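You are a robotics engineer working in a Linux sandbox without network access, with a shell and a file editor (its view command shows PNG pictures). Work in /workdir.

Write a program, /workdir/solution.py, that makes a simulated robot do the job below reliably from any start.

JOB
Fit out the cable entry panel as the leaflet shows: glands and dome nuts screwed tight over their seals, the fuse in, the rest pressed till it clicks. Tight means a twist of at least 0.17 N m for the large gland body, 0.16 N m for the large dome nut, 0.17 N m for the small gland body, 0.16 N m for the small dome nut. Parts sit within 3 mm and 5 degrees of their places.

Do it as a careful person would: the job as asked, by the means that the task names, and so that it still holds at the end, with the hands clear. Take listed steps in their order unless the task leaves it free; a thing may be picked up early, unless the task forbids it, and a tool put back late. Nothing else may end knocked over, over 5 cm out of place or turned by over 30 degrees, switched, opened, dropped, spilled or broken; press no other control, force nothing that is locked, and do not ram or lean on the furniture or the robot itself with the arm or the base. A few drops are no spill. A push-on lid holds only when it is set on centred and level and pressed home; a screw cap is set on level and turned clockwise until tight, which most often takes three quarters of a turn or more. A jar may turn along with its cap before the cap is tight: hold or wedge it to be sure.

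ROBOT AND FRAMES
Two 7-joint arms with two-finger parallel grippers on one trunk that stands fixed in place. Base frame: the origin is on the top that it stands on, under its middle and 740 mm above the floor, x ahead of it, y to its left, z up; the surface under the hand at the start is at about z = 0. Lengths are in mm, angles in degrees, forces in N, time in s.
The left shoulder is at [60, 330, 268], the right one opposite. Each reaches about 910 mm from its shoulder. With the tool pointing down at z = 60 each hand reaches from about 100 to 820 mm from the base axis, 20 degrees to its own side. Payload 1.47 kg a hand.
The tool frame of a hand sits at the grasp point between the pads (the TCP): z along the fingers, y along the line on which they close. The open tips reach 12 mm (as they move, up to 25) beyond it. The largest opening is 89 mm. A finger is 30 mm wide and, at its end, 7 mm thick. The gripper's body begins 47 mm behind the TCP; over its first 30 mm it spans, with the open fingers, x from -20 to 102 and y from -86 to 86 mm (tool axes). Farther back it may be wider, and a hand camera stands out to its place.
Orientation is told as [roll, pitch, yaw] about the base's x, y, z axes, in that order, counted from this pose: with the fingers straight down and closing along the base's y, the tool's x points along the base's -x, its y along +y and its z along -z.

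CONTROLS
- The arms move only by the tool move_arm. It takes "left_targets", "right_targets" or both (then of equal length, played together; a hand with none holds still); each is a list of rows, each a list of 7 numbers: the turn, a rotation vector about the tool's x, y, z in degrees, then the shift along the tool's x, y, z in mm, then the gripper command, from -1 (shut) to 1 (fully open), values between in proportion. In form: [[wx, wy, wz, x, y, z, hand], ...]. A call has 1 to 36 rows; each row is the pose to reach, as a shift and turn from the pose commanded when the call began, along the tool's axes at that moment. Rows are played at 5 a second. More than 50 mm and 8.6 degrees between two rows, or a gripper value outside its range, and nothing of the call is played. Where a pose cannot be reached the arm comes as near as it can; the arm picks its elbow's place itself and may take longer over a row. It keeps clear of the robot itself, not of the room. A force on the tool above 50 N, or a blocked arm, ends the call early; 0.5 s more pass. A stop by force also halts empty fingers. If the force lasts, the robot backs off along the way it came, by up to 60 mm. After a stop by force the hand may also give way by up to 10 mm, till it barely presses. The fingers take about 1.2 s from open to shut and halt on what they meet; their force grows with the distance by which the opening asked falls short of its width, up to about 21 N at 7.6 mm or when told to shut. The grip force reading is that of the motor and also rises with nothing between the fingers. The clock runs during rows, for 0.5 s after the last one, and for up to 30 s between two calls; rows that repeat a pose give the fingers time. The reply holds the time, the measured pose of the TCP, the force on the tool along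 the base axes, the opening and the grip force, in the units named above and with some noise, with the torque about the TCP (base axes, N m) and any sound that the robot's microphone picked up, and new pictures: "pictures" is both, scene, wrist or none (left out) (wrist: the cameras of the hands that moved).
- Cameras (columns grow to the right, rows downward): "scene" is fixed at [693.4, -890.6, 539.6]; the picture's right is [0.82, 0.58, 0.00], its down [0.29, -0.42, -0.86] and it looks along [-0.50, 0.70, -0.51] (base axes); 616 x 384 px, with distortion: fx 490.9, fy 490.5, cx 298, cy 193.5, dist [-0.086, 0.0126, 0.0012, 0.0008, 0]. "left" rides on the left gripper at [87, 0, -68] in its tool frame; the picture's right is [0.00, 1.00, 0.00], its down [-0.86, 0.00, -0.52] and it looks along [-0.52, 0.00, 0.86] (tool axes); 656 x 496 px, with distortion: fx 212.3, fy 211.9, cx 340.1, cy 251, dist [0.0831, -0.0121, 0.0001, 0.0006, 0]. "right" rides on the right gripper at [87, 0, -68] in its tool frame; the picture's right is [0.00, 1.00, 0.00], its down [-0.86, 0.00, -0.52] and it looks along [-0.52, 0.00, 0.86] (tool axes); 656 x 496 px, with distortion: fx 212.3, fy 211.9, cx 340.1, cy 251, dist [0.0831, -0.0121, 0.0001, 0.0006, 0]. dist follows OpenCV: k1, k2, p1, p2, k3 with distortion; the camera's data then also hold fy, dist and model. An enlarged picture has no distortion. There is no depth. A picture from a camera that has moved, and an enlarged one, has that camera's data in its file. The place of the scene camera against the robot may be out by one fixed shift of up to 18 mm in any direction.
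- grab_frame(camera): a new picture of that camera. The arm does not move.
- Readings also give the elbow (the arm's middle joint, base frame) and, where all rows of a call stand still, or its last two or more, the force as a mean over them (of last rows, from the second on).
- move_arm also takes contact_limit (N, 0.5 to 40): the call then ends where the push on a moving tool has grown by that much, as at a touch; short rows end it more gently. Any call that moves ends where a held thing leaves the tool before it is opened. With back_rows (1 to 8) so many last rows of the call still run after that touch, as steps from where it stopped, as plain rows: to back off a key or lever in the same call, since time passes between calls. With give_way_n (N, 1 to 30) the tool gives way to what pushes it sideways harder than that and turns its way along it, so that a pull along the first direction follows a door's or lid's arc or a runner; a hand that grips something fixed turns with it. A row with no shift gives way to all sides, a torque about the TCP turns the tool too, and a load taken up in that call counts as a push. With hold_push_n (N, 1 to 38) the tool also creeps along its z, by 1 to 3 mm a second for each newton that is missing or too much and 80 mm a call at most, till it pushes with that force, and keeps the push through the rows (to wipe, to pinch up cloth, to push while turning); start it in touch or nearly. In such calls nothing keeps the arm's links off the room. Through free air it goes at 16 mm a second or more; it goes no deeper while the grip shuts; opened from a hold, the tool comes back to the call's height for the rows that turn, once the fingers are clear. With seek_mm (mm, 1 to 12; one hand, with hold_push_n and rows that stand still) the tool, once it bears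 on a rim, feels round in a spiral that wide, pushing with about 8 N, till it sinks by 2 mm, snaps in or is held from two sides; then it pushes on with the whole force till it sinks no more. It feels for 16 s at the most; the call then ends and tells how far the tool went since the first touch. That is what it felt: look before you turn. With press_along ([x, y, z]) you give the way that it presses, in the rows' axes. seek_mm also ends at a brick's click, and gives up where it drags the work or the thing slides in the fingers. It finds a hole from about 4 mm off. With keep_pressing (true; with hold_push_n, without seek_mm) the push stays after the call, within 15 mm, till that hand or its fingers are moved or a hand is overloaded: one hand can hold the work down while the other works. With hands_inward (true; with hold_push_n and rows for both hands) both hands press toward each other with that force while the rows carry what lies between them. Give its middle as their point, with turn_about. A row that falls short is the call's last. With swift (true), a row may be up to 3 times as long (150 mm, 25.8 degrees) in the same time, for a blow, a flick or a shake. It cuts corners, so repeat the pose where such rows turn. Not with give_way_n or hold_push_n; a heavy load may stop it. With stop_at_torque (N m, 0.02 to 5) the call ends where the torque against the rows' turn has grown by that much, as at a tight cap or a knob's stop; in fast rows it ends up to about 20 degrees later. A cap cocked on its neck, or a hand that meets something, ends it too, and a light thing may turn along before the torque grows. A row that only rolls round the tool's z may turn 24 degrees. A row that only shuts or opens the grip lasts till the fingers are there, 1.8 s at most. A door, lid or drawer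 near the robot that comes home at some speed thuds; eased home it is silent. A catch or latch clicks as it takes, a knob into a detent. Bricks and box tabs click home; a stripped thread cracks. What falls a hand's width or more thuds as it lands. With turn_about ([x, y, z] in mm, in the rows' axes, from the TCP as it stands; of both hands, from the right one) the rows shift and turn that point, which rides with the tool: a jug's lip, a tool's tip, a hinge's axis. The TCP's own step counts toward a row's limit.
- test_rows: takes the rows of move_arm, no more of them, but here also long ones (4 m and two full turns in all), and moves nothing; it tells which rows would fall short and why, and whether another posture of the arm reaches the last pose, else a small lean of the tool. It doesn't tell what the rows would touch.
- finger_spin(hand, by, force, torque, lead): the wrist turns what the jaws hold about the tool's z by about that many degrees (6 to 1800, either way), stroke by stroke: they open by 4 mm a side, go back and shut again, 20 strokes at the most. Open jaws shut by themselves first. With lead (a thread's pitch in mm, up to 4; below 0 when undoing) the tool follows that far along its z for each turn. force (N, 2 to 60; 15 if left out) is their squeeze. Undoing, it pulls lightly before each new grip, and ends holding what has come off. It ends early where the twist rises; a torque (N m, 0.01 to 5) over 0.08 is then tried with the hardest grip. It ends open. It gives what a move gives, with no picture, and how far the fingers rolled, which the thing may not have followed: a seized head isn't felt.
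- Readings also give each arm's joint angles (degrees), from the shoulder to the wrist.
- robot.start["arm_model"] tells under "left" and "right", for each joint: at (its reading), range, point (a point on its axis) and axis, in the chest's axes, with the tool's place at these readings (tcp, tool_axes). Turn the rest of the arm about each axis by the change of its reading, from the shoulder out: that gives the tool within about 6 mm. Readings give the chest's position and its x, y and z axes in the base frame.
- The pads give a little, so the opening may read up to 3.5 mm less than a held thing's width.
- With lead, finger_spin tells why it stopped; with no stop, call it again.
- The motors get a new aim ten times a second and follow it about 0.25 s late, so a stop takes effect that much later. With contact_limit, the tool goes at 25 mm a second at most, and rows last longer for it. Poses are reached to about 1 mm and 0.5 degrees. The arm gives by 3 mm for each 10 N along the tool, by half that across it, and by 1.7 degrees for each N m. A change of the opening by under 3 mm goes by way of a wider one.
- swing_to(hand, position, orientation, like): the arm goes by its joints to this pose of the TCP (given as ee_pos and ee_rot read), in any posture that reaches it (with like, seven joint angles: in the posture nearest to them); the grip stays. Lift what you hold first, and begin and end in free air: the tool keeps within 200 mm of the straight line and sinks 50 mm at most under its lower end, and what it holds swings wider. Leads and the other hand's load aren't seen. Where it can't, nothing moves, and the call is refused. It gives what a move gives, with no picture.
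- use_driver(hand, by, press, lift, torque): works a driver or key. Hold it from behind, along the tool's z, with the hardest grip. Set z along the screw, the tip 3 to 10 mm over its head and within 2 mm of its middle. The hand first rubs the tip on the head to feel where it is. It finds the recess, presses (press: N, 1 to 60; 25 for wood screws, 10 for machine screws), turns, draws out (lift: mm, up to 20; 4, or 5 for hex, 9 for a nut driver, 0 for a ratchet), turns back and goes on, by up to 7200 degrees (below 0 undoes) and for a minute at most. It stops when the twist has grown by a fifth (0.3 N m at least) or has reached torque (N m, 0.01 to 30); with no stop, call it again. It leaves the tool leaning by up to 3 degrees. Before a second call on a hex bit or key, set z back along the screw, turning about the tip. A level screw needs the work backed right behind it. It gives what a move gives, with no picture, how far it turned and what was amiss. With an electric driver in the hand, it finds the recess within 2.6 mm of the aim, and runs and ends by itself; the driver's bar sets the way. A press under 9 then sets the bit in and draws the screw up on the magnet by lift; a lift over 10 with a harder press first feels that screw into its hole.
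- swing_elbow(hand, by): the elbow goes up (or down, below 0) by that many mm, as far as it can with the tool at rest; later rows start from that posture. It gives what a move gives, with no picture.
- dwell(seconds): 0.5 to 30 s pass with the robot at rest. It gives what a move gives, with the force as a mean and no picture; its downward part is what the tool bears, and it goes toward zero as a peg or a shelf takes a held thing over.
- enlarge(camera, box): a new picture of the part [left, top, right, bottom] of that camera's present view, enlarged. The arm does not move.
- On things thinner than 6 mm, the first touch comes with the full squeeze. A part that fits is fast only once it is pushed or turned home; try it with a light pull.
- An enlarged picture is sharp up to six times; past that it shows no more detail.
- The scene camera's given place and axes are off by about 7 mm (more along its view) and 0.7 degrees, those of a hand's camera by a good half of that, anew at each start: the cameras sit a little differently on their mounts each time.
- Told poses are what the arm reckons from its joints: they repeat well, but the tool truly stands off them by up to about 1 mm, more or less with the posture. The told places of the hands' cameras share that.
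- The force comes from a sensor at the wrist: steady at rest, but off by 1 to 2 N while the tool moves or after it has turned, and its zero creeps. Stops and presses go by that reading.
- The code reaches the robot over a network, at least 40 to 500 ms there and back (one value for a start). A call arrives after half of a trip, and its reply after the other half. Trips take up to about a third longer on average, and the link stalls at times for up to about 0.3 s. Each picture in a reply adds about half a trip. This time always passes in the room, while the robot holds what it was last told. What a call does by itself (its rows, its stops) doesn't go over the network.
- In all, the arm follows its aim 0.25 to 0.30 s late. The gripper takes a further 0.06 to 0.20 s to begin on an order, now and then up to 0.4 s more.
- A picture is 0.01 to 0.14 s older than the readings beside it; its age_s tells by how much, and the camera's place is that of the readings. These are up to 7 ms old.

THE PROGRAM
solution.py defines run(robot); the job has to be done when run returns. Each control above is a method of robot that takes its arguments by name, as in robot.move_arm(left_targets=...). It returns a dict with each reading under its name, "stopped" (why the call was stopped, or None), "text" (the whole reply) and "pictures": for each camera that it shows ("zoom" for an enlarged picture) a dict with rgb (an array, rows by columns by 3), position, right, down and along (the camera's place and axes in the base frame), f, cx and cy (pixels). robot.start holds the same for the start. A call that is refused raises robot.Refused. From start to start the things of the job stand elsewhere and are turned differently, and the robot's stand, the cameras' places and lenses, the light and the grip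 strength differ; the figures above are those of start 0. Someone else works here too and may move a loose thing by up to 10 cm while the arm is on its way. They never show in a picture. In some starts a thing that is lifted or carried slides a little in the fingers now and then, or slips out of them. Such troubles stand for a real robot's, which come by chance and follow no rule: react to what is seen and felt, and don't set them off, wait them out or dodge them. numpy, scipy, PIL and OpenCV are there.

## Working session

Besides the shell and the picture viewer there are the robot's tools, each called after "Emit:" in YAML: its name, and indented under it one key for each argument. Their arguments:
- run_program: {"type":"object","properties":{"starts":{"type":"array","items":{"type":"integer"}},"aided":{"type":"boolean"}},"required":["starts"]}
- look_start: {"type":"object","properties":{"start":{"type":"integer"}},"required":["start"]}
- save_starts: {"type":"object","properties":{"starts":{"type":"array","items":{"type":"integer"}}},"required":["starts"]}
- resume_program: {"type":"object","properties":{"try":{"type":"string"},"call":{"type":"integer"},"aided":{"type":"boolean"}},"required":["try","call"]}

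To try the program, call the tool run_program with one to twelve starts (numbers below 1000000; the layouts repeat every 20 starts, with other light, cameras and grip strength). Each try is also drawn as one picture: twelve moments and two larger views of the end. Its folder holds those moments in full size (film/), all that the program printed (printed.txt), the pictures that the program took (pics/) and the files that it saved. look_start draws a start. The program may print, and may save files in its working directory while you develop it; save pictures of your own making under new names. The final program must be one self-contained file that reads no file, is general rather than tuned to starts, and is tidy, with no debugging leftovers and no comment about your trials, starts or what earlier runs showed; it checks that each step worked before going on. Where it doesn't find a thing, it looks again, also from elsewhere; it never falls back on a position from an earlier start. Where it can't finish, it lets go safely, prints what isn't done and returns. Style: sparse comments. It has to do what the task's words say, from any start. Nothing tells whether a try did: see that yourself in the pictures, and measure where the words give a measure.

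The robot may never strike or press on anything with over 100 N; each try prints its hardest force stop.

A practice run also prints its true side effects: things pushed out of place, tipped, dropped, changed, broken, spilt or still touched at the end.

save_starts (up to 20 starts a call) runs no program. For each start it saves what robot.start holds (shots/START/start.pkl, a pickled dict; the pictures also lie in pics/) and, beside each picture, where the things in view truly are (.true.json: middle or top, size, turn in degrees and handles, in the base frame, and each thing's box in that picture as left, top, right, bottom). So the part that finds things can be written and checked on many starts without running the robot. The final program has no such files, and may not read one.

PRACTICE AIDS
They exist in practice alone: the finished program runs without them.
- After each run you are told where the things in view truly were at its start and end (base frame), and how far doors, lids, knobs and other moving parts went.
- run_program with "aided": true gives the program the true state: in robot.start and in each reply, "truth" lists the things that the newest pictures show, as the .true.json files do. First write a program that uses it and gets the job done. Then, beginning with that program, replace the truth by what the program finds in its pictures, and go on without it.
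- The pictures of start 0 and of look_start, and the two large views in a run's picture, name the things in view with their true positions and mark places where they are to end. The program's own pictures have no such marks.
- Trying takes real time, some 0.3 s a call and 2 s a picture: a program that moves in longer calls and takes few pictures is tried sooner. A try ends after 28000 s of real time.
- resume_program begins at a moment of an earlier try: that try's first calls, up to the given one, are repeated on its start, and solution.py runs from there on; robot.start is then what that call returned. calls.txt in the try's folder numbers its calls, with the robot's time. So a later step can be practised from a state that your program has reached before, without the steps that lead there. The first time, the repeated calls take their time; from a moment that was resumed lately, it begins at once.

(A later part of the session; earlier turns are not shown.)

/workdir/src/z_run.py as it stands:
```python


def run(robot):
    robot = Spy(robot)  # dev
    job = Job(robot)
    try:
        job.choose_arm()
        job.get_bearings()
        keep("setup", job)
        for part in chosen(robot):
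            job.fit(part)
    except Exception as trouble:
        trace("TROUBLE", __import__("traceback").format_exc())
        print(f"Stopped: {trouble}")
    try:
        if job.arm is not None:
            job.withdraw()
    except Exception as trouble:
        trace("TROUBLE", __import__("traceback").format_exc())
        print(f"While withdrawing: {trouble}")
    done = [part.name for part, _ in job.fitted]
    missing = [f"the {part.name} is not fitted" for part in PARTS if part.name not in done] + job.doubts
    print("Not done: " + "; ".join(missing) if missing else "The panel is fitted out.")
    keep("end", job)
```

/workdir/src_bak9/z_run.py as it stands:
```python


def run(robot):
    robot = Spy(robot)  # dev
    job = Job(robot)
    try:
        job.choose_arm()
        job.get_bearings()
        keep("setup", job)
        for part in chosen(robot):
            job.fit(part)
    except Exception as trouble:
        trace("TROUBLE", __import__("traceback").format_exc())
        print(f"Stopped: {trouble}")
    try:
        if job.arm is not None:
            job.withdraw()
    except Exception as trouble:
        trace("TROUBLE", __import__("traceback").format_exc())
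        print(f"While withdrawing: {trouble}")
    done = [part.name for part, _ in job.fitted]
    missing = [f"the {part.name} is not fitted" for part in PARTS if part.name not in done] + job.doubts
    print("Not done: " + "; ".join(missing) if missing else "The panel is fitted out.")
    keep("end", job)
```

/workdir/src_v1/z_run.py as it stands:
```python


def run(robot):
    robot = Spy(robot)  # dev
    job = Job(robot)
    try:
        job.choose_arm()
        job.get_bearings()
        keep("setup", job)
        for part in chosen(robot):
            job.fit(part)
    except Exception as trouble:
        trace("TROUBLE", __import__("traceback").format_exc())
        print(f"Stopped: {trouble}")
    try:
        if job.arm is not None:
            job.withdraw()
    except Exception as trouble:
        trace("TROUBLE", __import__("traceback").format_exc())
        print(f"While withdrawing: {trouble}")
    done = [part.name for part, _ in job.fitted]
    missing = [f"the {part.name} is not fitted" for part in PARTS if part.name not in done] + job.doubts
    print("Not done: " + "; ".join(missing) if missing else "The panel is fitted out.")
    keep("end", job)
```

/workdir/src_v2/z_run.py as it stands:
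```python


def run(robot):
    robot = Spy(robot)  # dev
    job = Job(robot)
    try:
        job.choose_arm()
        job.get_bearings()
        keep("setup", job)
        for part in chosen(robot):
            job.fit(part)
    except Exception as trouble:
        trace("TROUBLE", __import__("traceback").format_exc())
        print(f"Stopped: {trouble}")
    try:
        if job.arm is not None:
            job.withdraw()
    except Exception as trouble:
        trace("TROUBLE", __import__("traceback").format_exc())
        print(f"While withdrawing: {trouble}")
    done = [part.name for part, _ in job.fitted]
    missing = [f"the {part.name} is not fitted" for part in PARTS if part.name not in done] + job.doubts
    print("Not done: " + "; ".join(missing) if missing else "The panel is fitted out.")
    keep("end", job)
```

Emit:
run_program:
  starts: [364,365,366,367,368,369,370,371,372,373,374,375]
  aided: false

```text
start 364: the program ran to its end; ended at 838 s after 479 calls; force stops 0; side effects: none; picture: runs/037_start364/film.png
truly, at the start (base frame, mm): red gland seal middle [124.0, -61.0, 11.0], turned -48.0 degrees; blue gland seal middle [79.0, 60.0, 11.0], turned -17.0 degrees; fuse middle [475.0, -161.0, 20.0], turned -42.0 degrees; large gland body middle [276.0, 0.0, 16.0], turned 1.0 degrees; large dome nut middle [235.0, 121.0, 11.0], turned -15.0 degrees; small gland body middle [116.0, 23.0, 16.0], turned -18.0 degrees; small dome nut middle [277.0, 192.0, 11.0], turned -26.0 degrees; mains inlet middle [461.0, -306.0, 14.0], turned 15.0 degrees; green indicator middle [504.0, -188.0, 22.0], turned -42.0 degrees; white grommet middle [469.0, -379.0, 9.0], turned -48.0 degrees; fuse holder middle [445.0, -135.0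, 20.0], turned -42.0 degrees; fuse cap middle [397.0, -303.0, 7.0], turned -51.0 degrees; leaflet middle [591.0, 34.0, 133.0], turned -33.0 degrees; parts block middle [475.0, -161.0, 8.0], turned -42.0 degrees
truly, at the end (base frame, mm): red gland seal middle [234.0, -70.0, 66.0], turned -67.0 degrees; blue gland seal middle [282.0, -117.0, 66.0], turned -64.0 degrees; fuse middle [303.0, -175.0, 50.0], turned -24.0 degrees; large gland body middle [234.0, -70.0, 53.0], turned -64.0 degrees; large dome nut middle [234.0, -70.0, 72.0], turned -61.0 degrees; small gland body middle [281.0, -117.0, 53.0], turned 14.0 degrees; small dome nut middle [281.0, -117.0, 72.0], turned -140.0 degrees; mains inlet middle [376.0, -178.0, 43.0], turned -45.0 degrees; green indicator middle [338.0, -140.0, 43.0], turned -22.0 degrees; white grommet middle [339.0, -215.0, 47.0], turned -56.0 degrees; fuse holder middle [303.0, -175.0, 41.0], turned -40.0 degrees; fuse cap middle [303.0, -175.0, 63.0], turned -16.0 degrees; parts block middle [474.0, -162.0, 8.0], turned -42.0 degrees; leaflet middle [591.0, 34.0, 133.0], turned -33.0 degrees
small dome nut: it is no longer where it was seen; trying again
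The panel is fitted out.

start 365: the program ran to its end; ended at 652 s after 441 calls; force stops 0; side effects: none; picture: runs/037_start365/film.png
truly, at the start (base frame, mm): red gland seal middle [459.0, 378.0, 11.0], turned -120.0 degrees; blue gland seal middle [567.0, 365.0, 11.0], turned -111.0 degrees; large gland body middle [375.0, 466.0, 16.0], turned -118.0 degrees; large dome nut middle [436.0, 223.0, 11.0], turned -95.0 degrees; small gland body middle [447.0, 514.0, 16.0], turned -104.0 degrees; small dome nut middle [596.0, 292.0, 11.0], turned -128.0 degrees; mains inlet middle [150.0, 170.0, 14.0], turned -129.0 degrees; green indicator middle [149.0, -109.0, 22.0], turned -162.0 degrees; white grommet middle [110.0, -6.0, 9.0], turned -118.0 degrees; fuse holder middle [225.0, -84.0, 20.0], turned -162.0 degrees; leaflet middle [548.0, 17.0, 133.0], turned -144.0 degrees; parts block middle [187.0, -96.0, 8.0], turned -162.0 degrees
truly, at the end (base frame, mm): red gland seal middle [354.0, 262.0, 66.0], turned -133.0 degrees; blue gland seal middle [307.0, 214.0, 66.0], turned -137.0 degrees; fuse middle [249.0, 193.0, 50.0], turned -122.0 degrees; large gland body middle [354.0, 261.0, 53.0], turned 77.0 degrees; large dome nut middle [354.0, 261.0, 72.0], turned -131.0 degrees; small gland body middle [307.0, 214.0, 53.0], turned 65.0 degrees; small dome nut middle [307.0, 214.0, 72.0], turned 25.0 degrees; mains inlet middle [246.0, 119.0, 43.0], turned -135.0 degrees; green indicator middle [284.0, 157.0, 43.0], turned -124.0 degrees; white grommet middle [209.0, 156.0, 47.0], turned -139.0 degrees; fuse holder middle [249.0, 192.0, 41.0], turned -123.0 degrees; fuse cap middle [249.0, 192.0, 63.0], turned -125.0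 degrees; parts block middle [187.0, -95.0, 8.0], turned -161.0 degrees; leaflet middle [548.0, 17.0, 133.0], turned -144.0 degrees
The panel is fitted out.

start 366: the program ran to its end; ended at 879 s after 561 calls; force stops 0; side effects: none; picture: runs/037_start366/film.png
truly, at the start (base frame, mm): red gland seal middle [175.0, 38.0, 11.0], turned -77.0 degrees; blue gland seal middle [54.0, -48.0, 11.0], turned -14.0 degrees; fuse middle [601.0, -195.0, 20.0], turned -74.0 degrees; large gland body middle [53.0, -131.0, 16.0], turned -31.0 degrees; large dome nut middle [249.0, -17.0, 11.0], turned 5.0 degrees; small gland body middle [121.0, -57.0, 16.0], turned -37.0 degrees; small dome nut middle [120.0, 106.0, 11.0], turned -2.0 degrees; mains inlet middle [446.0, -345.0, 14.0], turned -42.0 degrees; green indicator middle [612.0, -234.0, 22.0], turned -74.0 degrees; white grommet middle [530.0, -364.0, 9.0], turned -28.0 degrees; fuse holder middle [590.0, -157.0, 20.0], turned -74.0 degrees; fuse cap middle [455.0, -239.0, 7.0], turned -18.0 degrees; parts block middle [601.0, -195.0, 8.0], turned -74.0 degrees; leaflet middle [422.0, 75.0, 133.0], turned -32.0 degrees
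truly, at the end (base frame, mm): red gland seal middle [234.0, -141.0, 66.0], turned -104.0 degrees; blue gland seal middle [282.0, -188.0, 66.0], turned -71.0 degrees; fuse middle [303.0, -246.0, 50.0], turned -70.0 degrees; large gland body middle [234.0, -141.0, 53.0], turned -72.0 degrees; large dome nut middle [234.0, -141.0, 72.0], turned -10.0 degrees; small gland body middle [281.0, -188.0, 53.0], turned 3.0 degrees; small dome nut middle [281.0, -188.0, 72.0], turned 148.0 degrees; mains inlet middle [376.0, -249.0, 43.0], turned -45.0 degrees; green indicator middle [338.0, -211.0, 43.0], turned -67.0 degrees; white grommet middle [339.0, -286.0, 47.0], turned -79.0 degrees; fuse holder middle [303.0, -246.0, 41.0], turned -70.0 degrees; fuse cap middle [303.0, -246.0, 63.0], turned -14.0 degrees; leaflet middle [422.0, 75.0, 133.0], turned -32.0 degrees; parts block middle [601.0, -195.0, 8.0], turned -74.0 degrees
large gland body: the fingers could not get down beside it; trying again
large gland body: the fingers could not get down beside it; trying again
large gland body: the fingers could not get down beside it; trying again
blue gland seal: the fingers could not get down beside it; trying again
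The panel is fitted out.

start 367: the program ran to its end; ended at 650 s after 434 calls; force stops 0; side effects: none; picture: runs/037_start367/film.png
truly, at the start (base frame, mm): red gland seal middle [459.0, 310.0, 11.0], turned -99.0 degrees; blue gland seal middle [506.0, 261.0, 11.0], turned -170.0 degrees; fuse middle [231.0, -56.0, 20.0], turned -115.0 degrees; large gland body middle [319.0, 388.0, 16.0], turned -100.0 degrees; large dome nut middle [484.0, 165.0, 11.0], turned -133.0 degrees; small gland body middle [475.0, 506.0, 16.0], turned -93.0 degrees; small dome nut middle [547.0, 201.0, 11.0], turned -74.0 degrees; mains inlet middle [144.0, 47.0, 14.0], turned -99.0 degrees; green indicator middle [214.0, -92.0, 22.0], turned -115.0 degrees; white grommet middle [138.0, -37.0, 9.0], turned -143.0 degrees; fuse holder middle [249.0, -20.0, 20.0], turned -115.0 degrees; fuse cap middle [209.0, 14.0, 7.0], turned -133.0 degrees; leaflet middle [562.0, 5.0, 133.0], turned -136.0 degrees; parts block middle [231.0, -56.0, 8.0], turned -115.0 degrees
truly, at the end (base frame, mm): red gland seal middle [354.0, 261.0, 66.0], turned -113.0 degrees; blue gland seal middle [307.0, 213.0, 66.0], turned 179.0 degrees; large gland body middle [354.0, 261.0, 53.0], turned 77.0 degrees; large dome nut middle [354.0, 261.0, 72.0], turned 113.0 degrees; small gland body middle [307.0, 214.0, 53.0], turned 65.0 degrees; small dome nut middle [307.0, 214.0, 72.0], turned 88.0 degrees; mains inlet middle [246.0, 119.0, 43.0], turned -135.0 degrees; green indicator middle [284.0, 157.0, 43.0], turned -78.0 degrees; white grommet middle [209.0, 156.0, 47.0], turned -133.0 degrees; fuse holder middle [249.0, 192.0, 41.0], turned -91.0 degrees;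 fuse cap middle [249.0, 192.0, 63.0], turned -110.0 degrees; parts block middle [231.0, -55.0, 8.0], turned -115.0 degrees; leaflet middle [562.0, 5.0, 133.0], turned -136.0 degrees
The panel is fitted out.

start 368: the program ran to its end; ended at 690 s after 457 calls; force stops 0; side effects: none; picture: runs/037_start368/film.png
truly, at the start (base frame, mm): red gland seal middle [94.0, -12.0, 11.0], turned -25.0 degrees; blue gland seal middle [190.0, 127.0, 11.0], turned -23.0 degrees; fuse middle [465.0, -203.0, 20.0], turned -61.0 degrees; large gland body middle [301.0, -59.0, 16.0], turned -12.0 degrees; large dome nut middle [336.0, 14.0, 11.0], turned 0.0 degrees; small gland body middle [66.0, -186.0, 16.0], turned -38.0 degrees; small dome nut middle [275.0, 48.0, 11.0], turned -29.0 degrees; mains inlet middle [347.0, -415.0, 14.0], turned -31.0 degrees; green indicator middle [485.0, -238.0, 22.0], turned -61.0 degrees; white grommet middle [527.0, -279.0, 9.0], turned -65.0 degrees; fuse holder middle [446.0, -168.0, 20.0], turned -61.0 degrees; fuse cap middle [444.0, -331.0, 7.0], turned -40.0 degrees; leaflet middle [537.0, 31.0, 133.0], turned -49.0 degrees; parts block middle [465.0, -203.0, 8.0], turned -61.0 degrees
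truly, at the end (base frame, mm): red gland seal middle [234.0, -141.0, 66.0], turned -67.0 degrees; blue gland seal middle [281.0, -188.0, 66.0], turned -65.0 degrees; fuse middle [303.0, -246.0, 50.0], turned -57.0 degrees; large gland body middle [234.0, -141.0, 53.0], turned 168.0 degrees; large dome nut middle [234.0, -141.0, 72.0], turned 52.0 degrees; small gland body middle [281.0, -188.0, 53.0], turned -118.0 degrees; small dome nut middle [281.0, -188.0, 72.0], turned 144.0 degrees; mains inlet middle [376.0, -249.0, 43.0], turned -45.0 degrees; green indicator middle [338.0, -211.0, 43.0], turned -50.0 degrees; white grommet middle [339.0, -286.0, 47.0], turned -100.0 degrees; fuse holder middle [303.0, -246.0, 41.0], turned -72.0 degrees; fuse cap middle [303.0, -246.0, 64.0], turned -21.0 degrees; parts block middle [465.0, -204.0, 8.0], turned -61.0 degrees; leaflet middle [537.0, 31.0, 133.0], turned -49.0 degrees
The panel is fitted out.

start 369: the program ran to its end; ended at 1500 s after 1156 calls; force stops 0; side effects: none; picture: runs/037_start369/film.png
truly, at the start (base frame, mm): blue gland seal middle [291.0, 57.0, 11.0], turned -41.0 degrees; fuse middle [508.0, -186.0, 20.0], turned -39.0 degrees; large gland body middle [130.0, -87.0, 16.0], turned -20.0 degrees; large dome nut middle [125.0, 22.0, 11.0], turned -28.0 degrees; small gland body middle [28.0, -87.0, 16.0], turned -61.0 degrees; small dome nut middle [209.0, 108.0, 11.0], turned 6.0 degrees; mains inlet middle [474.0, -370.0, 14.0], turned -9.0 degrees; green indicator middle [539.0, -211.0, 22.0], turned -39.0 degrees; white grommet middle [559.0, -352.0, 9.0], turned -35.0 degrees; fuse holder middle [477.0, -161.0, 20.0], turned -39.0 degrees; fuse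 cap middle [520.0, -113.0, 7.0], turned -22.0 degrees; leaflet middle [560.0, 77.0, 133.0], turned -36.0 degrees; parts block middle [508.0, -186.0, 8.0], turned -39.0 degrees
truly, at the end (base frame, mm): red gland seal middle [270.0, -106.0, 66.0], turned -80.0 degrees; blue gland seal middle [317.0, -153.0, 66.0], turned -66.0 degrees; fuse middle [338.0, -211.0, 50.0], turned -27.0 degrees; large gland body middle [269.0, -105.0, 53.0], turned -13.0 degrees; large dome nut middle [269.0, -105.0, 72.0], turned -67.0 degrees; small gland body middle [317.0, -153.0, 53.0], turned 65.0 degrees; small dome nut middle [317.0, -153.0, 72.0], turned 146.0 degrees; mains inlet middle [411.0, -214.0, 43.0], turned -45.0 degrees; green indicator middle [373.0, -175.0, 43.0], turned -28.0 degrees; white grommet middle [375.0, -250.0, 47.0], turned 8.0 degrees; fuse holder middle [338.0, -211.0, 41.0], turned -31.0 degrees; fuse cap middle [338.0, -211.0, 64.0], turned -29.0 degrees; parts block middle [507.0, -186.0, 8.0], turned -39.0 degrees; leaflet middle [560.0, 77.0, 133.0], turned -36.0 degrees
small gland body: no grip is within reach
small gland body: no grip is within reach
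white grommet: it slipped out of the fingers; trying again
The panel is fitted out.

start 370: the program ran to its end; ended at 664 s after 454 calls; force stops 0; side effects: none; picture: runs/037_start370/film.png
truly, at the start (base frame, mm): red gland seal middle [442.0, 122.0, 11.0], turned -152.0 degrees; blue gland seal middle [474.0, 359.0, 11.0], turned -150.0 degrees; fuse middle [268.0, -44.0, 20.0], turned -156.0 degrees; large gland body middle [293.0, 322.0, 16.0], turned -117.0 degrees; large dome nut middle [473.0, 199.0, 11.0], turned -79.0 degrees; small gland body middle [461.0, 302.0, 16.0], turned -128.0 degrees; small dome nut middle [575.0, 349.0, 11.0], turned -87.0 degrees; mains inlet middle [141.0, 28.0, 14.0], turned -74.0 degrees; green indicator middle [231.0, -60.0, 22.0], turned -156.0 degrees; white grommet middle [182.0, -159.0, 9.0], turned -104.0 degrees; fuse holder middle [304.0, -28.0, 20.0], turned -156.0 degrees; fuse cap middle [170.0, -80.0, 7.0], turned -158.0 degrees; leaflet middle [561.0, -20.0, 133.0], turned -126.0 degrees; parts block middle [268.0, -44.0, 8.0], turned -156.0 degrees
truly, at the end (base frame, mm): red gland seal middle [354.0, 191.0, 66.0], turned -147.0 degrees; blue gland seal middle [307.0, 143.0, 66.0], turned 173.0 degrees; fuse middle [249.0, 122.0, 50.0], turned -138.0 degrees; large gland body middle [354.0, 190.0, 53.0], turned 79.0 degrees; large dome nut middle [354.0, 190.0, 72.0], turned -138.0 degrees; small gland body middle [307.0, 143.0, 53.0], turned 53.0 degrees; small dome nut middle [307.0, 143.0, 72.0], turned 59.0 degrees; mains inlet middle [246.0, 48.0, 43.0], turned -135.0 degrees; green indicator middle [284.0, 86.0, 43.0], turned -144.0 degrees; white grommet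 middle [209.0, 85.0, 47.0], turned -12.0 degrees; fuse holder middle [249.0, 122.0, 41.0], turned -144.0 degrees; fuse cap middle [249.0, 122.0, 63.0], turned -131.0 degrees; parts block middle [267.0, -44.0, 8.0], turned -156.0 degrees; leaflet middle [561.0, -20.0, 133.0], turned -126.0 degrees
The panel is fitted out.

start 371: the program ran to its end; ended at 846 s after 529 calls; force stops 0; side effects: none; picture: runs/037_start371/film.png
truly, at the start (base frame, mm): red gland seal middle [304.0, 6.0, 11.0], turned -25.0 degrees; blue gland seal middle [124.0, 3.0, 11.0], turned -14.0 degrees; fuse middle [596.0, -211.0, 20.0], turned -23.0 degrees; large gland body middle [120.0, -171.0, 16.0], turned -29.0 degrees; large dome nut middle [357.0, 118.0, 11.0], turned -58.0 degrees; small gland body middle [87.0, -71.0, 16.0], turned -24.0 degrees; small dome nut middle [174.0, 166.0, 11.0], turned -4.0 degrees; mains inlet middle [467.0, -172.0, 14.0], turned 19.0 degrees; green indicator middle [633.0, -226.0, 22.0], turned -23.0 degrees; white grommet middle [471.0, -397.0, 9.0], turned -15.0 degrees; fuse holder middle [559.0, -195.0, 20.0], turned -23.0 degrees; fuse cap middle [531.0, -247.0, 7.0], turned -40.0 degrees; leaflet middle [631.0, 10.0, 133.0], turned -51.0 degrees; parts block middle [596.0, -211.0, 8.0], turned -23.0 degrees
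truly, at the end (base frame, mm): red gland seal middle [269.0, -105.0, 66.0], turned -38.0 degrees; blue gland seal middle [317.0, -153.0, 66.0], turned -55.0 degrees; fuse middle [338.0, -211.0, 50.0], turned -15.0 degrees; large gland body middle [269.0, -105.0, 53.0], turned 107.0 degrees; large dome nut middle [269.0, -105.0, 72.0], turned -8.0 degrees; small gland body middle [317.0, -153.0, 53.0], turned 5.0 degrees; small dome nut middle [317.0, -153.0, 72.0], turned 142.0 degrees; mains inlet middle [411.0, -214.0, 43.0], turned -45.0 degrees; green indicator middle [373.0, -175.0, 43.0], turned -12.0 degrees; white grommet middle [375.0, -250.0, 47.0], turned 89.0 degrees; fuse holder middle [338.0, -211.0, 41.0], turned -14.0 degrees; fuse cap middle [338.0, -211.0, 63.0], turned -32.0 degrees; parts block middle [594.0, -211.0, 8.0], turned -22.0 degrees; leaflet middle [631.0, 10.0, 133.0], turned -51.0 degrees
mains inlet: it slipped out of the fingers; trying again
The panel is fitted out.

start 372: the program ran to its end; ended at 699 s after 471 calls; force stops 0; side effects: none; picture: runs/037_start372/film.png
truly, at the start (base frame, mm): red gland seal middle [166.0, 76.0, 11.0], turned -31.0 degrees; blue gland seal middle [112.0, 88.0, 11.0], turned -70.0 degrees; fuse middle [534.0, -232.0, 20.0], turned -44.0 degrees; large gland body middle [113.0, -120.0, 16.0], turned -50.0 degrees; large dome nut middle [300.0, 26.0, 11.0], turned -52.0 degrees; small gland body middle [129.0, 17.0, 16.0], turned -7.0 degrees; small dome nut middle [202.0, 165.0, 11.0], turned -40.0 degrees; mains inlet middle [457.0, -330.0, 14.0], turned -24.0 degrees; green indicator middle [563.0, -260.0, 22.0], turned -44.0 degrees; white grommet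 middle [389.0, -303.0, 9.0], turned -23.0 degrees; fuse holder middle [506.0, -204.0, 20.0], turned -44.0 degrees; fuse cap middle [521.0, -291.0, 7.0], turned -58.0 degrees; leaflet middle [525.0, 57.0, 133.0], turned -56.0 degrees; parts block middle [534.0, -232.0, 8.0], turned -44.0 degrees
truly, at the end (base frame, mm): red gland seal middle [234.0, -70.0, 66.0], turned -50.0 degrees; blue gland seal middle [282.0, -118.0, 66.0], turned -116.0 degrees; fuse middle [303.0, -176.0, 50.0], turned -27.0 degrees; large gland body middle [234.0, -70.0, 53.0], turned -4.0 degrees; large dome nut middle [234.0, -70.0, 72.0], turned -178.0 degrees; small gland body middle [281.0, -117.0, 53.0], turned 14.0 degrees; small dome nut middle [281.0, -117.0, 72.0], turned 97.0 degrees; mains inlet middle [376.0, -178.0, 43.0], turned -45.0 degrees; green indicator middle [338.0, -140.0, 43.0], turned -24.0 degrees; white grommet middle [339.0, -215.0, 47.0], turned -61.0 degrees; fuse holder middle [303.0, -175.0, 41.0], turned -27.0 degrees; fuse cap middle [303.0, -175.0, 63.0], turned -26.0 degrees; parts block middle [533.0, -233.0, 8.0], turned -44.0 degrees; leaflet middle [525.0, 57.0, 133.0], turned -56.0 degrees
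large gland body: it is no longer where it was seen; trying again
The panel is fitted out.

start 373: the program ran to its end; ended at 768 s after 446 calls; force stops 0; side effects: none; picture: runs/037_start373/film.png
truly, at the start (base frame, mm): red gland seal middle [269.0, -71.0, 11.0], turned -24.0 degrees; blue gland seal middle [181.0, 100.0, 11.0], turned -77.0 degrees; fuse middle [580.0, -258.0, 20.0], turned -20.0 degrees; large gland body middle [95.0, -197.0, 16.0], turned -9.0 degrees; large dome nut middle [312.0, -32.0, 11.0], turned -31.0 degrees; small gland body middle [58.0, -61.0, 16.0], turned -60.0 degrees; small dome nut middle [208.0, 154.0, 11.0], turned -47.0 degrees; mains inlet middle [293.0, -385.0, 14.0], turned -29.0 degrees; green indicator middle [618.0, -271.0, 22.0], turned -20.0 degrees; white grommet middle [570.0, -401.0, 9.0], turned -66.0 degrees; fuse holder middle [542.0, -244.0, 20.0], turned -20.0 degrees; fuse cap middle [472.0, -182.0, 7.0], turned -81.0 degrees; leaflet middle [464.0, 46.0, 133.0], turned -46.0 degrees; parts block middle [580.0, -258.0, 8.0], turned -20.0 degrees
truly, at the end (base frame, mm): red gland seal middle [234.0, -141.0, 66.0], turned -22.0 degrees; blue gland seal middle [282.0, -188.0, 66.0], turned -120.0 degrees; fuse middle [302.0, -246.0, 50.0], turned -13.0 degrees; large gland body middle [234.0, -141.0, 53.0], turned -73.0 degrees; large dome nut middle [234.0, -141.0, 72.0], turned -139.0 degrees; small gland body middle [281.0, -188.0, 53.0], turned 2.0 degrees; small dome nut middle [281.0, -188.0, 72.0], turned 91.0 degrees; mains inlet middle [376.0, -249.0, 43.0], turned -45.0 degrees; green indicator middle [338.0, -211.0, 43.0], turned 4.0 degrees; white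 grommet middle [339.0, -286.0, 47.0], turned -87.0 degrees; fuse holder middle [303.0, -246.0, 41.0], turned -15.0 degrees; fuse cap middle [303.0, -246.0, 63.0], turned -77.0 degrees; parts block middle [579.0, -258.0, 8.0], turned -20.0 degrees; leaflet middle [464.0, 46.0, 133.0], turned -46.0 degrees
The panel is fitted out.

start 374: the program ran to its end; ended at 604 s after 430 calls; force stops 0; side effects: none; picture: runs/037_start374/film.png
truly, at the start (base frame, mm): red gland seal middle [404.0, 441.0, 11.0], turned -130.0 degrees; blue gland seal middle [459.0, 451.0, 11.0], turned -104.0 degrees; fuse middle [231.0, -9.0, 20.0], turned -122.0 degrees; large gland body middle [295.0, 356.0, 16.0], turned -144.0 degrees; large dome nut middle [486.0, 231.0, 11.0], turned -74.0 degrees; small gland body middle [407.0, 518.0, 16.0], turned -140.0 degrees; small dome nut middle [545.0, 277.0, 11.0], turned -108.0 degrees; mains inlet middle [24.0, 104.0, 14.0], turned -82.0 degrees; green indicator middle [210.0, -43.0, 22.0], turned -122.0 degrees; white grommet middle [140.0, -88.0, 9.0], turned -156.0 degrees; fuse holder middle [253.0, 25.0, 20.0], turned -122.0 degrees; leaflet middle [558.0, 39.0, 133.0], turned -129.0 degrees; parts block middle [231.0, -9.0, 8.0], turned -122.0 degrees
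truly, at the end (base frame, mm): red gland seal middle [355.0, 261.0, 66.0], turned -161.0 degrees; blue gland seal middle [307.0, 214.0, 66.0], turned -145.0 degrees; fuse middle [249.0, 193.0, 50.0], turned -96.0 degrees; large gland body middle [354.0, 261.0, 53.0], turned 77.0 degrees; large dome nut middle [354.0, 261.0, 72.0], turned 110.0 degrees; small gland body middle [307.0, 214.0, 53.0], turned 5.0 degrees; small dome nut middle [307.0, 214.0, 72.0], turned 31.0 degrees; mains inlet middle [246.0, 119.0, 43.0], turned -135.0 degrees; green indicator middle [284.0, 157.0, 43.0], turned -85.0 degrees; white grommet middle [209.0, 156.0, 47.0], turned 139.0 degrees; fuse holder middle [249.0, 192.0, 41.0], turned -98.0 degrees; fuse cap middle [249.0, 192.0, 63.0], turned -115.0 degrees; parts block middle [232.0, -6.0, 8.0], turned -122.0 degrees; leaflet middle [558.0, 39.0, 133.0], turned -129.0 degrees
The panel is fitted out.

start 375: the program ran to its end; ended at 615 s after 432 calls; force stops 0; side effects: none; picture: runs/037_start375/film.png
truly, at the start (base frame, mm): red gland seal middle [479.0, 306.0, 11.0], turned -164.0 degrees; blue gland seal middle [604.0, 311.0, 11.0], turned -106.0 degrees; fuse middle [244.0, -81.0, 20.0], turned -163.0 degrees; large gland body middle [405.0, 458.0, 16.0], turned -152.0 degrees; large dome nut middle [542.0, 270.0, 11.0], turned -138.0 degrees; small gland body middle [475.0, 406.0, 16.0], turned -129.0 degrees; small dome nut middle [566.0, 447.0, 11.0], turned -93.0 degrees; mains inlet middle [309.0, 46.0, 14.0], turned -69.0 degrees; green indicator middle [206.0, -93.0, 22.0], turned -163.0 degrees; white grommet middle [103.0, 83.0, 9.0], turned -165.0 degrees; fuse holder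 middle [283.0, -70.0, 20.0], turned -163.0 degrees; fuse cap middle [137.0, -23.0, 7.0], turned -147.0 degrees; leaflet middle [580.0, 55.0, 133.0], turned -139.0 degrees; parts block middle [244.0, -81.0, 8.0], turned -163.0 degrees
truly, at the end (base frame, mm): red gland seal middle [354.0, 261.0, 66.0], turned -178.0 degrees; blue gland seal middle [307.0, 214.0, 66.0], turned -145.0 degrees; fuse middle [249.0, 192.0, 50.0], turned -139.0 degrees; large gland body middle [354.0, 261.0, 53.0], turned 17.0 degrees; large dome nut middle [354.0, 261.0, 72.0], turned 53.0 degrees; small gland body middle [307.0, 214.0, 53.0], turned 65.0 degrees; small dome nut middle [307.0, 214.0, 72.0], turned 26.0 degrees; mains inlet middle [246.0, 119.0, 43.0], turned -135.0 degrees; green indicator middle [284.0, 157.0, 43.0], turned -126.0 degrees; white grommet middle [209.0, 156.0, 47.0], turned 115.0 degrees; fuse holder middle [249.0, 192.0, 41.0], turned -139.0 degrees; fuse cap middle [249.0, 192.0, 63.0], turned -109.0 degrees; parts block middle [243.0, -80.0, 8.0], turned -163.0 degrees; leaflet middle [580.0, 55.0, 133.0], turned -139.0 degrees
The panel is fitted out.
```

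```bash
cd /workdir; cmp solution.py dev/final_v2.py && echo same; ls runs/037_start366/pics | grep png | head -60 | tr '\n' ' '; echo; sed -n 1,110p runs/037_start366/calls.txt | tr '\n' ';' | cut -c1-3000; echo; grep -n "could not get down" -B32 -A22 solution.py
```

```text
same
000_left.png 000_right.png 000_scene.png 009_right.png 012_right.png 016_right.png 020_right.png 023_zoom.png 027_zoom.png 031_zoom.png 034_zoom.png 038_zoom.png 042_zoom.png 046_zoom.png 056_right.png 059_right.png 063_right.png 067_right.png 071_zoom.png 074_zoom.png 079_zoom.png 088_right.png 091_right.png 094_right.png 098_right.png 102_zoom.png 106_zoom.png 110_zoom.png 113_zoom.png 118_zoom.png 126_right.png 130_right.png 133_right.png 136_right.png 140_zoom.png 143_zoom.png 147_zoom.png 150_zoom.png 155_zoom.png 169_zoom.png 172_zoom.png 175_zoom.png 183_zoom.png 190_zoom.png 197_zoom.png 204_zoom.png 210_zoom.png 217_zoom.png 232_zoom.png 235_zoom.png 239_zoom.png 243_zoom.png 250_zoom.png 258_zoom.png 265_zoom.png 271_zoom.png 278_zoom.png 284_zoom.png 295_zoom.png 299_zoom.png 
1 1.1 s move_arm;2 2.8 s move_arm;3 6.1 s move_arm;4 8.2 s move_arm;5 8.3 s test_rows;6 13.8 s move_arm;7 13.9 s grab_frame;8 14.1 s test_rows;9 16.8 s move_arm;10 16.9 s grab_frame;11 17.1 s test_rows;12 19.2 s move_arm;13 19.3 s grab_frame;14 19.5 s test_rows;15 24.8 s move_arm;16 24.9 s grab_frame;17 25.7 s test_rows;18 29.8 s move_arm;19 29.9 s enlarge;20 30.1 s test_rows;21 33.4 s move_arm;22 33.5 s enlarge;23 33.8 s test_rows;24 36.6 s move_arm;25 36.8 s enlarge;26 37.0 s test_rows;27 40.3 s move_arm;28 40.4 s enlarge;29 42.1 s test_rows;30 44.4 s move_arm;31 44.6 s enlarge;32 45.6 s test_rows;33 47.7 s move_arm;34 47.8 s enlarge;35 50.3 s move_arm;36 50.5 s test_rows;37 52.5 s move_arm;38 52.6 s enlarge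;39 53.6 s move_arm;40 54.9 s move_arm;41 57.0 s move_arm;42 58.7 s move_arm;43 58.8 s test_rows;44 64.9 s move_arm;45 65.0 s grab_frame;46 65.2 s test_rows;47 67.8 s move_arm;48 68.0 s grab_frame;49 68.2 s test_rows;50 70.3 s move_arm;51 70.4 s grab_frame;52 70.6 s test_rows;53 75.7 s move_arm;54 75.8 s grab_frame;55 77.6 s test_rows;56 84.3 s move_arm;57 84.5 s enlarge;58 86.7 s test_rows;59 88.2 s move_arm;60 88.3 s enlarge;61 96.0 s move_arm;62 96.1 s test_rows;63 98.0 s move_arm;64 98.1 s enlarge;65 99.1 s move_arm;66 100.4 s move_arm;67 102.5 s move_arm;68 104.1 s move_arm;69 104.3 s test_rows;70 108.9 s move_arm;71 109.0 s grab_frame;72 109.2 s test_rows;73 111.9 s move_arm;74 112.1 s grab_frame;75 112.3 s test_rows;76 114.4 s move_arm;77 114.5 s grab_frame;78 114.7 s test_rows;79 119.9 s move_arm;80 120.1 s grab_frame;81 121.7 s test_rows;82 124.8 s move_arm;83 124.9 s enlarge;84 126.7 s test_rows;85 128.1 s move_arm;86 128.3 s enlarge;87 134.3 s test_rows;88 138.2 s move_arm;89 138.3 s enlarge;90 140.5 s test_rows;91 141.8 s move_arm;92 141.9 s enlarge;93 148.9 s move_arm;94 149.1 s test_rows;95 154.2 s move_arm;96 154.3 s enlarge;97 155.3 s move_arm;98 156.6 s move_arm;99 158.7 s move_arm;100 160.4 s move_arm;101 160.5 s test_rows;102 164.2 s move_arm;103 164.3 s grab_frame;104 164.5 s test_rows;105 167.2 s move_arm;106 167.3 s grab_frame;107 167.5 s test_rows;108 169.8 s move_arm;109 169.9 s grab_frame;110 170.1 s test_rows;

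1536-                if holds:
1537-                    (costs, hands, leans), grips = zip(*holds), {}
1538-                    for k in self.ranking(hands, width + margin, thing, least=least, costs=5 * np.array(costs)):
1539-                        grip = Grip(hands[k], hands[k].yaw, width, width + margin, leans[k])
1540-                        grips.setdefault((round(grip.square), round(grip.lean)), grip)
1541-                    yield from list(grips.values())[:6]
1542-
1543-    def fetch(self, part, thing, seen):
1544-        """Takes the part in the fingers. False if it is out of reach."""
1545-        arm, shape = self.arm, part.shape
1546-        for grip in chain(self.fitting_grips(part, seen, thing) if seen.rest is STANDING else (),
1547-                          self.other_grips(part, seen, thing)):
1548-            top = max(seen.pose(shape.corners)[:, 2].max(), thing.foot[2] + 28)
1549-            rise = top + 12 - grip.hand(hand_points(grip.width))[:, 2].min()
1550-            if abs(arm.asked - grip.opening) > 1:
1551-                arm.jaws(grip.opening)
1552-            if self.travel(grip.hand.shifted(rise * UP), onward=grip.hand):
1553-                break
1554-        else:
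1555-            print(f"{part.name}: no grip is within reach")
1556-            return False
1557-        self.tried.append(grip.hand)
1558-        thing.stray = not thing.racked
1559-        low = self.look(shape.box(seen.pose, 5))
1560-        turning, floor = 1 if shape.period or is_lying(seen.rest) else 0, level(thing.foot)
1561-        pose, _ = refine(shape, seen.views + [low], seen.pose, [1.5, 1.5, 0.7, 0, 0, 2 * turning], frame=floor)
1562-        pose, support = refine(shape, [low], pose, [0.6, 0.6, 0.3, 0, 0, turning], frame=floor)
1563-        if support < 0.25:
1564-            raise Setback("it is no longer where it was seen")
1565-        hand = grip.hand.shifted((pose(shape.middle) - thing.foot) * [1, 1, 0])
1566-        if not (arm.go(hand.shifted((rise - 8) * UP)) and arm.lower(rise - 8, 6, 3)):
1567-            arm.lift(rise)
1568:            raise Setback("the fingers could not get down beside it")
1569-        arm.jaws(0)
1570-        arm.play([arm.aim])
1571-        if not max(1.5, grip.width - 4 if grip.lean is None else 0) < arm.opening < grip.opening - 3:
1572-            arm.jaws(grip.opening)
1573-            arm.lift(rise)
1574-            raise Setback("the fingers did not close on it")
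1575-        if arm.opening > grip.width + 1.5:
1576-            # It has not turned square between the pads, so it is moved to where it can be gripped better.
1577-            grip = grip._replace(square=arm.pose.yaw, width=arm.opening, lean=grip.lean or 0.0)
1578-        held = arm.pose.inverse() @ Pose(pose.p, turn("z", arm.pose.yaw - grip.square) @ seen.pose.R)
1579-        sideways = held(shape.corners)[:, 1]
1580-        self.held = held.shifted([0, -(sideways.min() + sideways.max()) / 2, 0])
1581-        self.width, self.lean = grip.width, grip.lean
1582-        self.things.remove(thing)
1583-        self.draw_out(shape)
1584-        return True
1585-
1586-    def draw_out(self, shape):
1587-        """Draws a held part that reaches under the panel clear of its edge."""
1588-        x, y, z = (self.panel.inverse() @ self.arm.pose @ self.held)(shape.corners).T
1589-        depth = 62 - np.abs(y).min(where=(np.abs(x) < 137) & (z < -25), initial=62)
1590-        if depth > 0:
```

View /workdir/runs/037_start366/film.png

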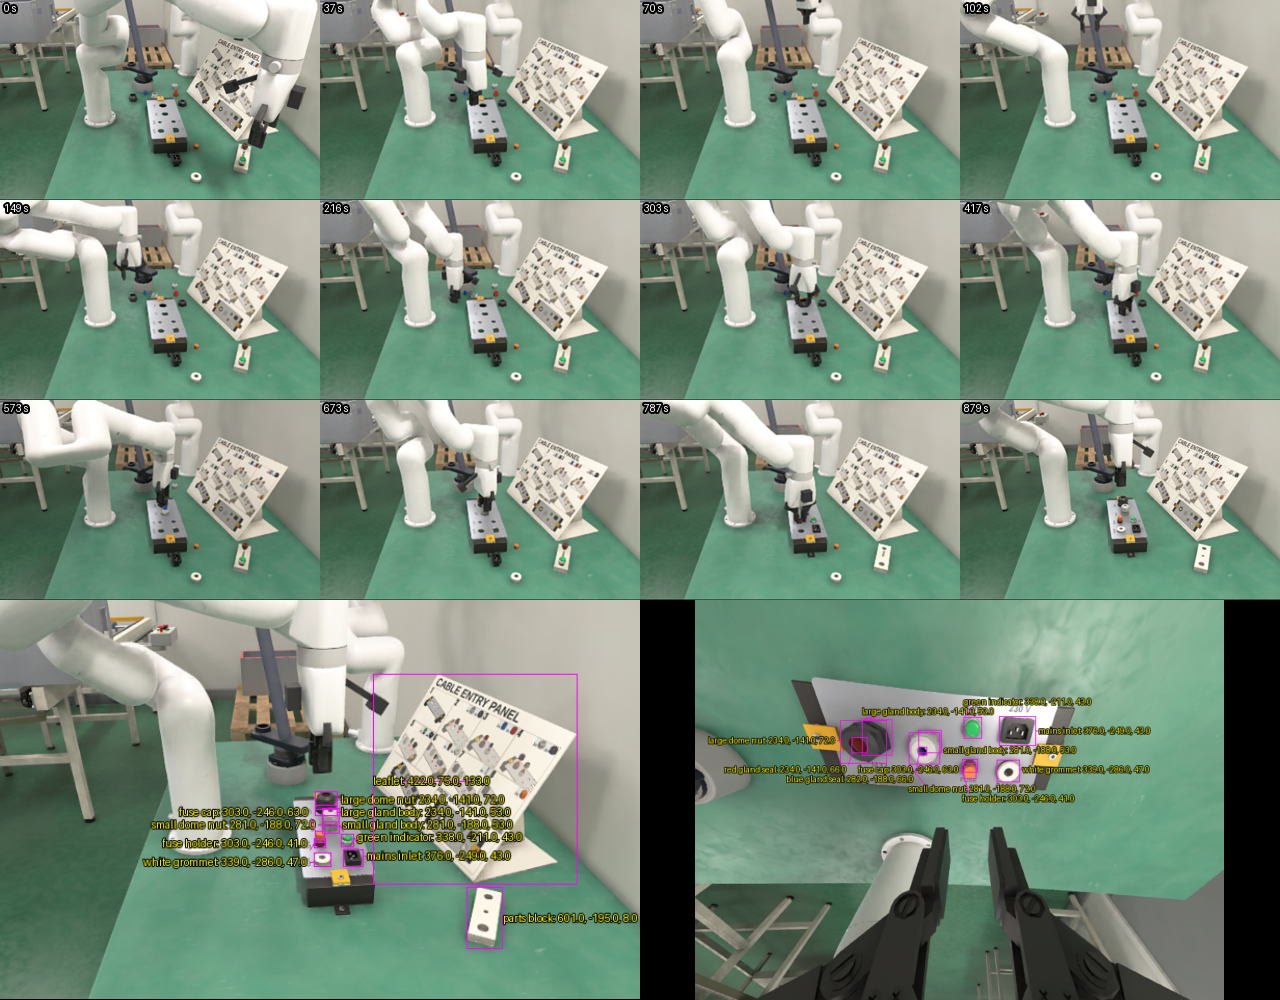

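View /workdir/runs/037_start369/film.png

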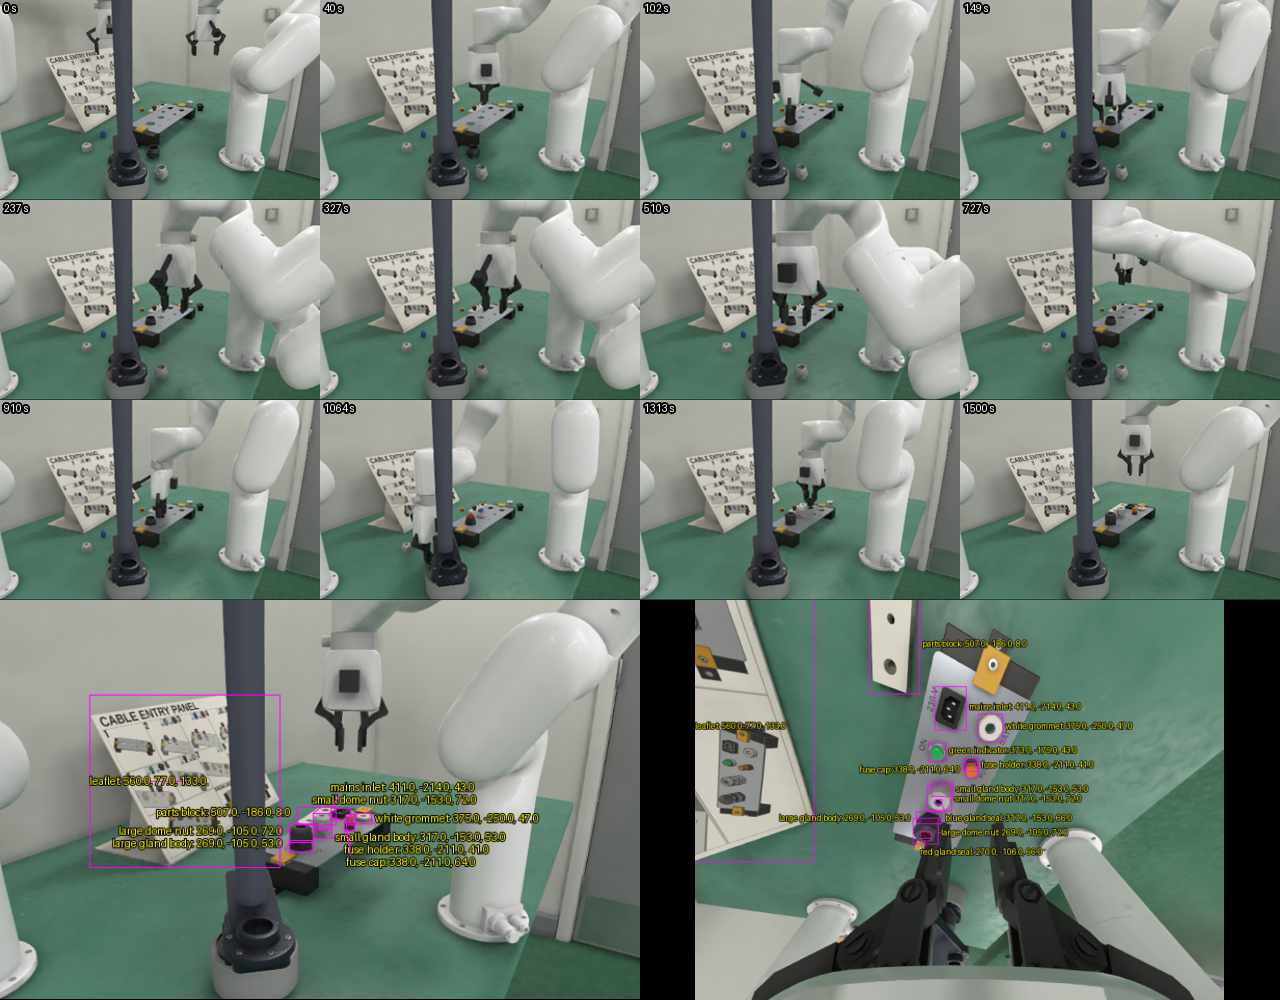

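```bash
cd /workdir; ls src; wc -l src/*; cat dev/build.sh; cat src/b_*.py
```

```text
a_base.py
b_view.py
c_panel.py
d_shape.py
e_parts.py
f_room.py
g_arm.py
g_table.py
h_cell.py
i_job.py
z_run.py
  121 src/a_base.py
  130 src/b_view.py
  143 src/c_panel.py
  185 src/d_shape.py
   49 src/e_parts.py
   86 src/f_room.py
  170 src/g_arm.py
  149 src/g_table.py
  198 src/h_cell.py
  696 src/i_job.py
   24 src/z_run.py
 1951 total
#!/bin/bash
# build.sh [experiment.py]
cd /workdir; cat src/[a-y]_*.py dev/hooks.py dev/mode.py ${1:-src/z_run.py} > solution.py; python3 -c "import ast;ast.parse(open('solution.py').read())"


# ---------------------------------------------------------------- pictures

class View:
    """A picture with its camera. The mount error is a shift, a turn and a change of focal length."""

    def __init__(self, picture, mount=np.zeros(7), table=None):
        self.rgb = cv2.GaussianBlur(np.asarray(picture["rgb"], np.float32), (0, 0), 0.7)
        axes = np.array([picture[key] for key in ("right", "down", "along")], float).T
        self.told = Pose(np.array(picture["position"], float), axes)
        self.told_focal = np.array([picture["f"], picture.get("fy", picture["f"])], float)
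        self.centre = np.array([picture["cx"], picture["cy"]], float)
        self.dist = np.array(picture.get("dist", np.zeros(5)), float)
        self.size = np.array(self.rgb.shape[1::-1])
        self.table = self.table_colour() if table is None else table
        self.hand, self.fingers, self.screens = None, [], []
        self.remount(mount)

    def remount(self, mount):
        self.pose = self.told @ Pose(mount[:3], spin(mount[3:6]))
        self.focal = self.told_focal * (1 + mount[6] / 100)

    def table_colour(self):
        pixels = self.rgb[::4, ::4].reshape(-1, 3)
        green = (pixels[:, 1] > 1.25 * pixels[:, 0]) & (pixels[:, 1] > pixels[:, 2]) & (pixels[:, 1] > 50)
        return np.median(pixels[green], axis=0) if green.sum() > 50 else np.array([80.0, 125.0, 105.0])

    def project(self, points):
        local = (points - self.pose.p) @ self.pose.R
        depth = np.where(local[..., 2] > 0.4 * np.hypot(local[..., 0], local[..., 1]), local[..., 2], np.nan)
        x, y = local[..., 0] / depth, local[..., 1] / depth
        k1, k2, p1, p2, k3 = self.dist
        r2 = x * x + y * y
        k = 1 + r2 * (k1 + r2 * (k2 + r2 * k3))
        bent = [x * k + 2 * p1 * x * y + p2 * (r2 + 2 * x * x), y * k + p1 * (r2 + 2 * y * y) + 2 * p2 * x * y]
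        return np.stack(bent, -1) * self.focal + self.centre

    def cast(self, pixels, z):
        k = np.array([[self.focal[0], 0, self.centre[0]], [0, self.focal[1], self.centre[1]], [0, 0, 1]])
        flat = cv2.undistortPoints(np.asarray(pixels, float).reshape(-1, 1, 2), k, self.dist)[:, 0]
        rays = np.c_[flat, np.ones(len(flat))] @ self.pose.R.T
        return self.pose.p + rays * ((z - self.pose.p[2]) / np.minimum(rays[:, 2], -1e-3))[:, None]

    def pixel_size(self, point):
        return (point - self.pose.p) @ self.pose.R[:, 2] / self.focal[0]

    def sample(self, image, pixels):
        """Values of a float image at pixels; NaN outside the picture."""
        flat = np.nan_to_num(pixels.reshape(-1, 2), nan=-9.0).astype(np.float32)
        table = np.pad(flat, ((0, 1024 - len(flat) % 1024), (0, 0))).reshape(-1, 1024, 2)
        values = cv2.remap(image, table, None, cv2.INTER_LINEAR, borderValue=(np.nan,) * 4)
        return values.reshape(-1, *image.shape[2:])[:len(flat)].reshape(pixels.shape[:-1] + image.shape[2:])

    def at(self, image, points):
        return self.sample(image, self.project(points))

    @cached_property
    def tones(self):
        """Lightness, redness and blueness against the table top; 0 is neutral in the last two."""
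        logs = np.log(self.rgb + 6) - np.log(self.table + 6).astype(np.float32)
        return np.dstack([logs.mean(2), logs[..., 0] - logs[..., 1] - 0.42, logs[..., 2] - logs[..., 1] - 0.16])

    @cached_property
    def matter(self):
        """From 0 where the green table shows to 1 where something else does."""
        light, red, blue = np.moveaxis(self.tones, 2, 0)
        green = -red / 0.42 * np.exp(np.clip(light, 0, 0.4))
        signs = (0.75 - green) / 0.5, (-red - 0.65) / 0.2, (blue - 0.05) / 0.2, (-0.9 - light) / 0.4
        return np.clip(np.max(signs, axis=0), 0, 1)

    def edges(self, points, tangents, reach):
        """Looks across model edges, up to reach mm either way: where they show, their normals and contrast."""
        pixels = self.project(points)
        normals = unit(self.project(points + 0.1 * tangents) - pixels) @ [[0, -1], [1, 0]]
        span = max(2.5, reach / np.median(self.pixel_size(points)))
        steps = np.arange(-np.ceil(span) - 1, np.ceil(span) + 1.1, 0.5)
        profile = self.sample(self.rgb, pixels[:, None] + steps[:, None] * normals[:, None])
        slope = np.nan_to_num(np.linalg.norm(profile[:, 2:] - profile[:, :-2], axis=2))
        peaks = (slope[:, 1:-1] >= slope[:, :-2]) & (slope[:, 1:-1] > slope[:, 2:])
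        steps = steps[2:-2]
        best = np.argmax(peaks * np.sqrt(slope[:, 1:-1]) * np.exp(-(steps / span) ** 2), axis=1)
        rows = np.arange(len(points))
        before, peak, after = (slope[rows, best + k] for k in range(3))
        offset = steps[best] + 0.25 * (after - before) / np.maximum(2 * peak - before - after, 1e-3)
        contrast = peak * peaks[rows, best] / np.sqrt(profile[rows, best + 2].mean(1) + 10)
        seen = np.isfinite(profile).all(axis=(1, 2))
        return pixels + offset[:, None] * normals, normals, np.where(seen, contrast, np.nan)


def align(views, model, guess, spread, reaches, start=None):
    """Fits parameters so that a model's edges fall on those in the views.

    model(x, view) gives the visible edge points and tangents in the model's own frame and a function
    that turns parameters and such points into pixels. Returns the parameters and the share of edges found.
    """
    x, spread = np.array(guess if start is None else start, float), np.array(spread, float)
    free = np.flatnonzero(spread)
    support = 0.0
    for reach in reaches:
        matches = []
        for view in views:
            points, tangents, place = model(x, view)
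            if len(points) > 5:
                world = place(x, points)
                found, normals, contrast = view.edges(world, place(x, points + tangents) - world, reach)
                seen = np.isfinite(contrast)
                matches.append((view, place, points[seen], found[seen], normals[seen], contrast[seen],
                                view.pixel_size(world[seen])))
        if sum(len(match[2]) for match in matches) < 10:
            return x, 0.0

        def gaps(x):
            return np.concatenate([((view.project(place(x, points)) - found) * normals).sum(1) * scale
                                   for view, place, points, found, normals, _, scale in matches])

        trust = np.clip(np.concatenate([match[5] for match in matches]) - 0.2, 0, 1)
        noise = np.maximum(0.25 * reach, 0.5 * np.concatenate([match[6] for match in matches]))
        gap = gaps(x)
        slopes = np.stack([(gaps(x + 0.01 * np.eye(len(x))[k]) - gap) / 0.01 for k in free], 1)
        gap, slopes = np.nan_to_num(gap, nan=99.0), np.nan_to_num(slopes)
        step = np.zeros(len(free))
        for _ in range(6):
            # Neighbouring edge points share their errors, hence the 0.1.
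            weights = 0.1 * trust / (1 + ((gap + slopes @ step) / noise / 1.5) ** 2) ** 2 / noise ** 2
            stiffness = slopes.T @ (weights[:, None] * slopes) + np.diag(spread[free] ** -2.0)
            step = np.linalg.solve(stiffness, (guess - x)[free] / spread[free] ** 2 - slopes.T @ (weights * gap))
        x[free] += step
        support = np.mean(np.clip(2 * trust, 0, 1) / (1 + ((gap + slopes @ step) / noise / 2) ** 4))
    return x, support
```

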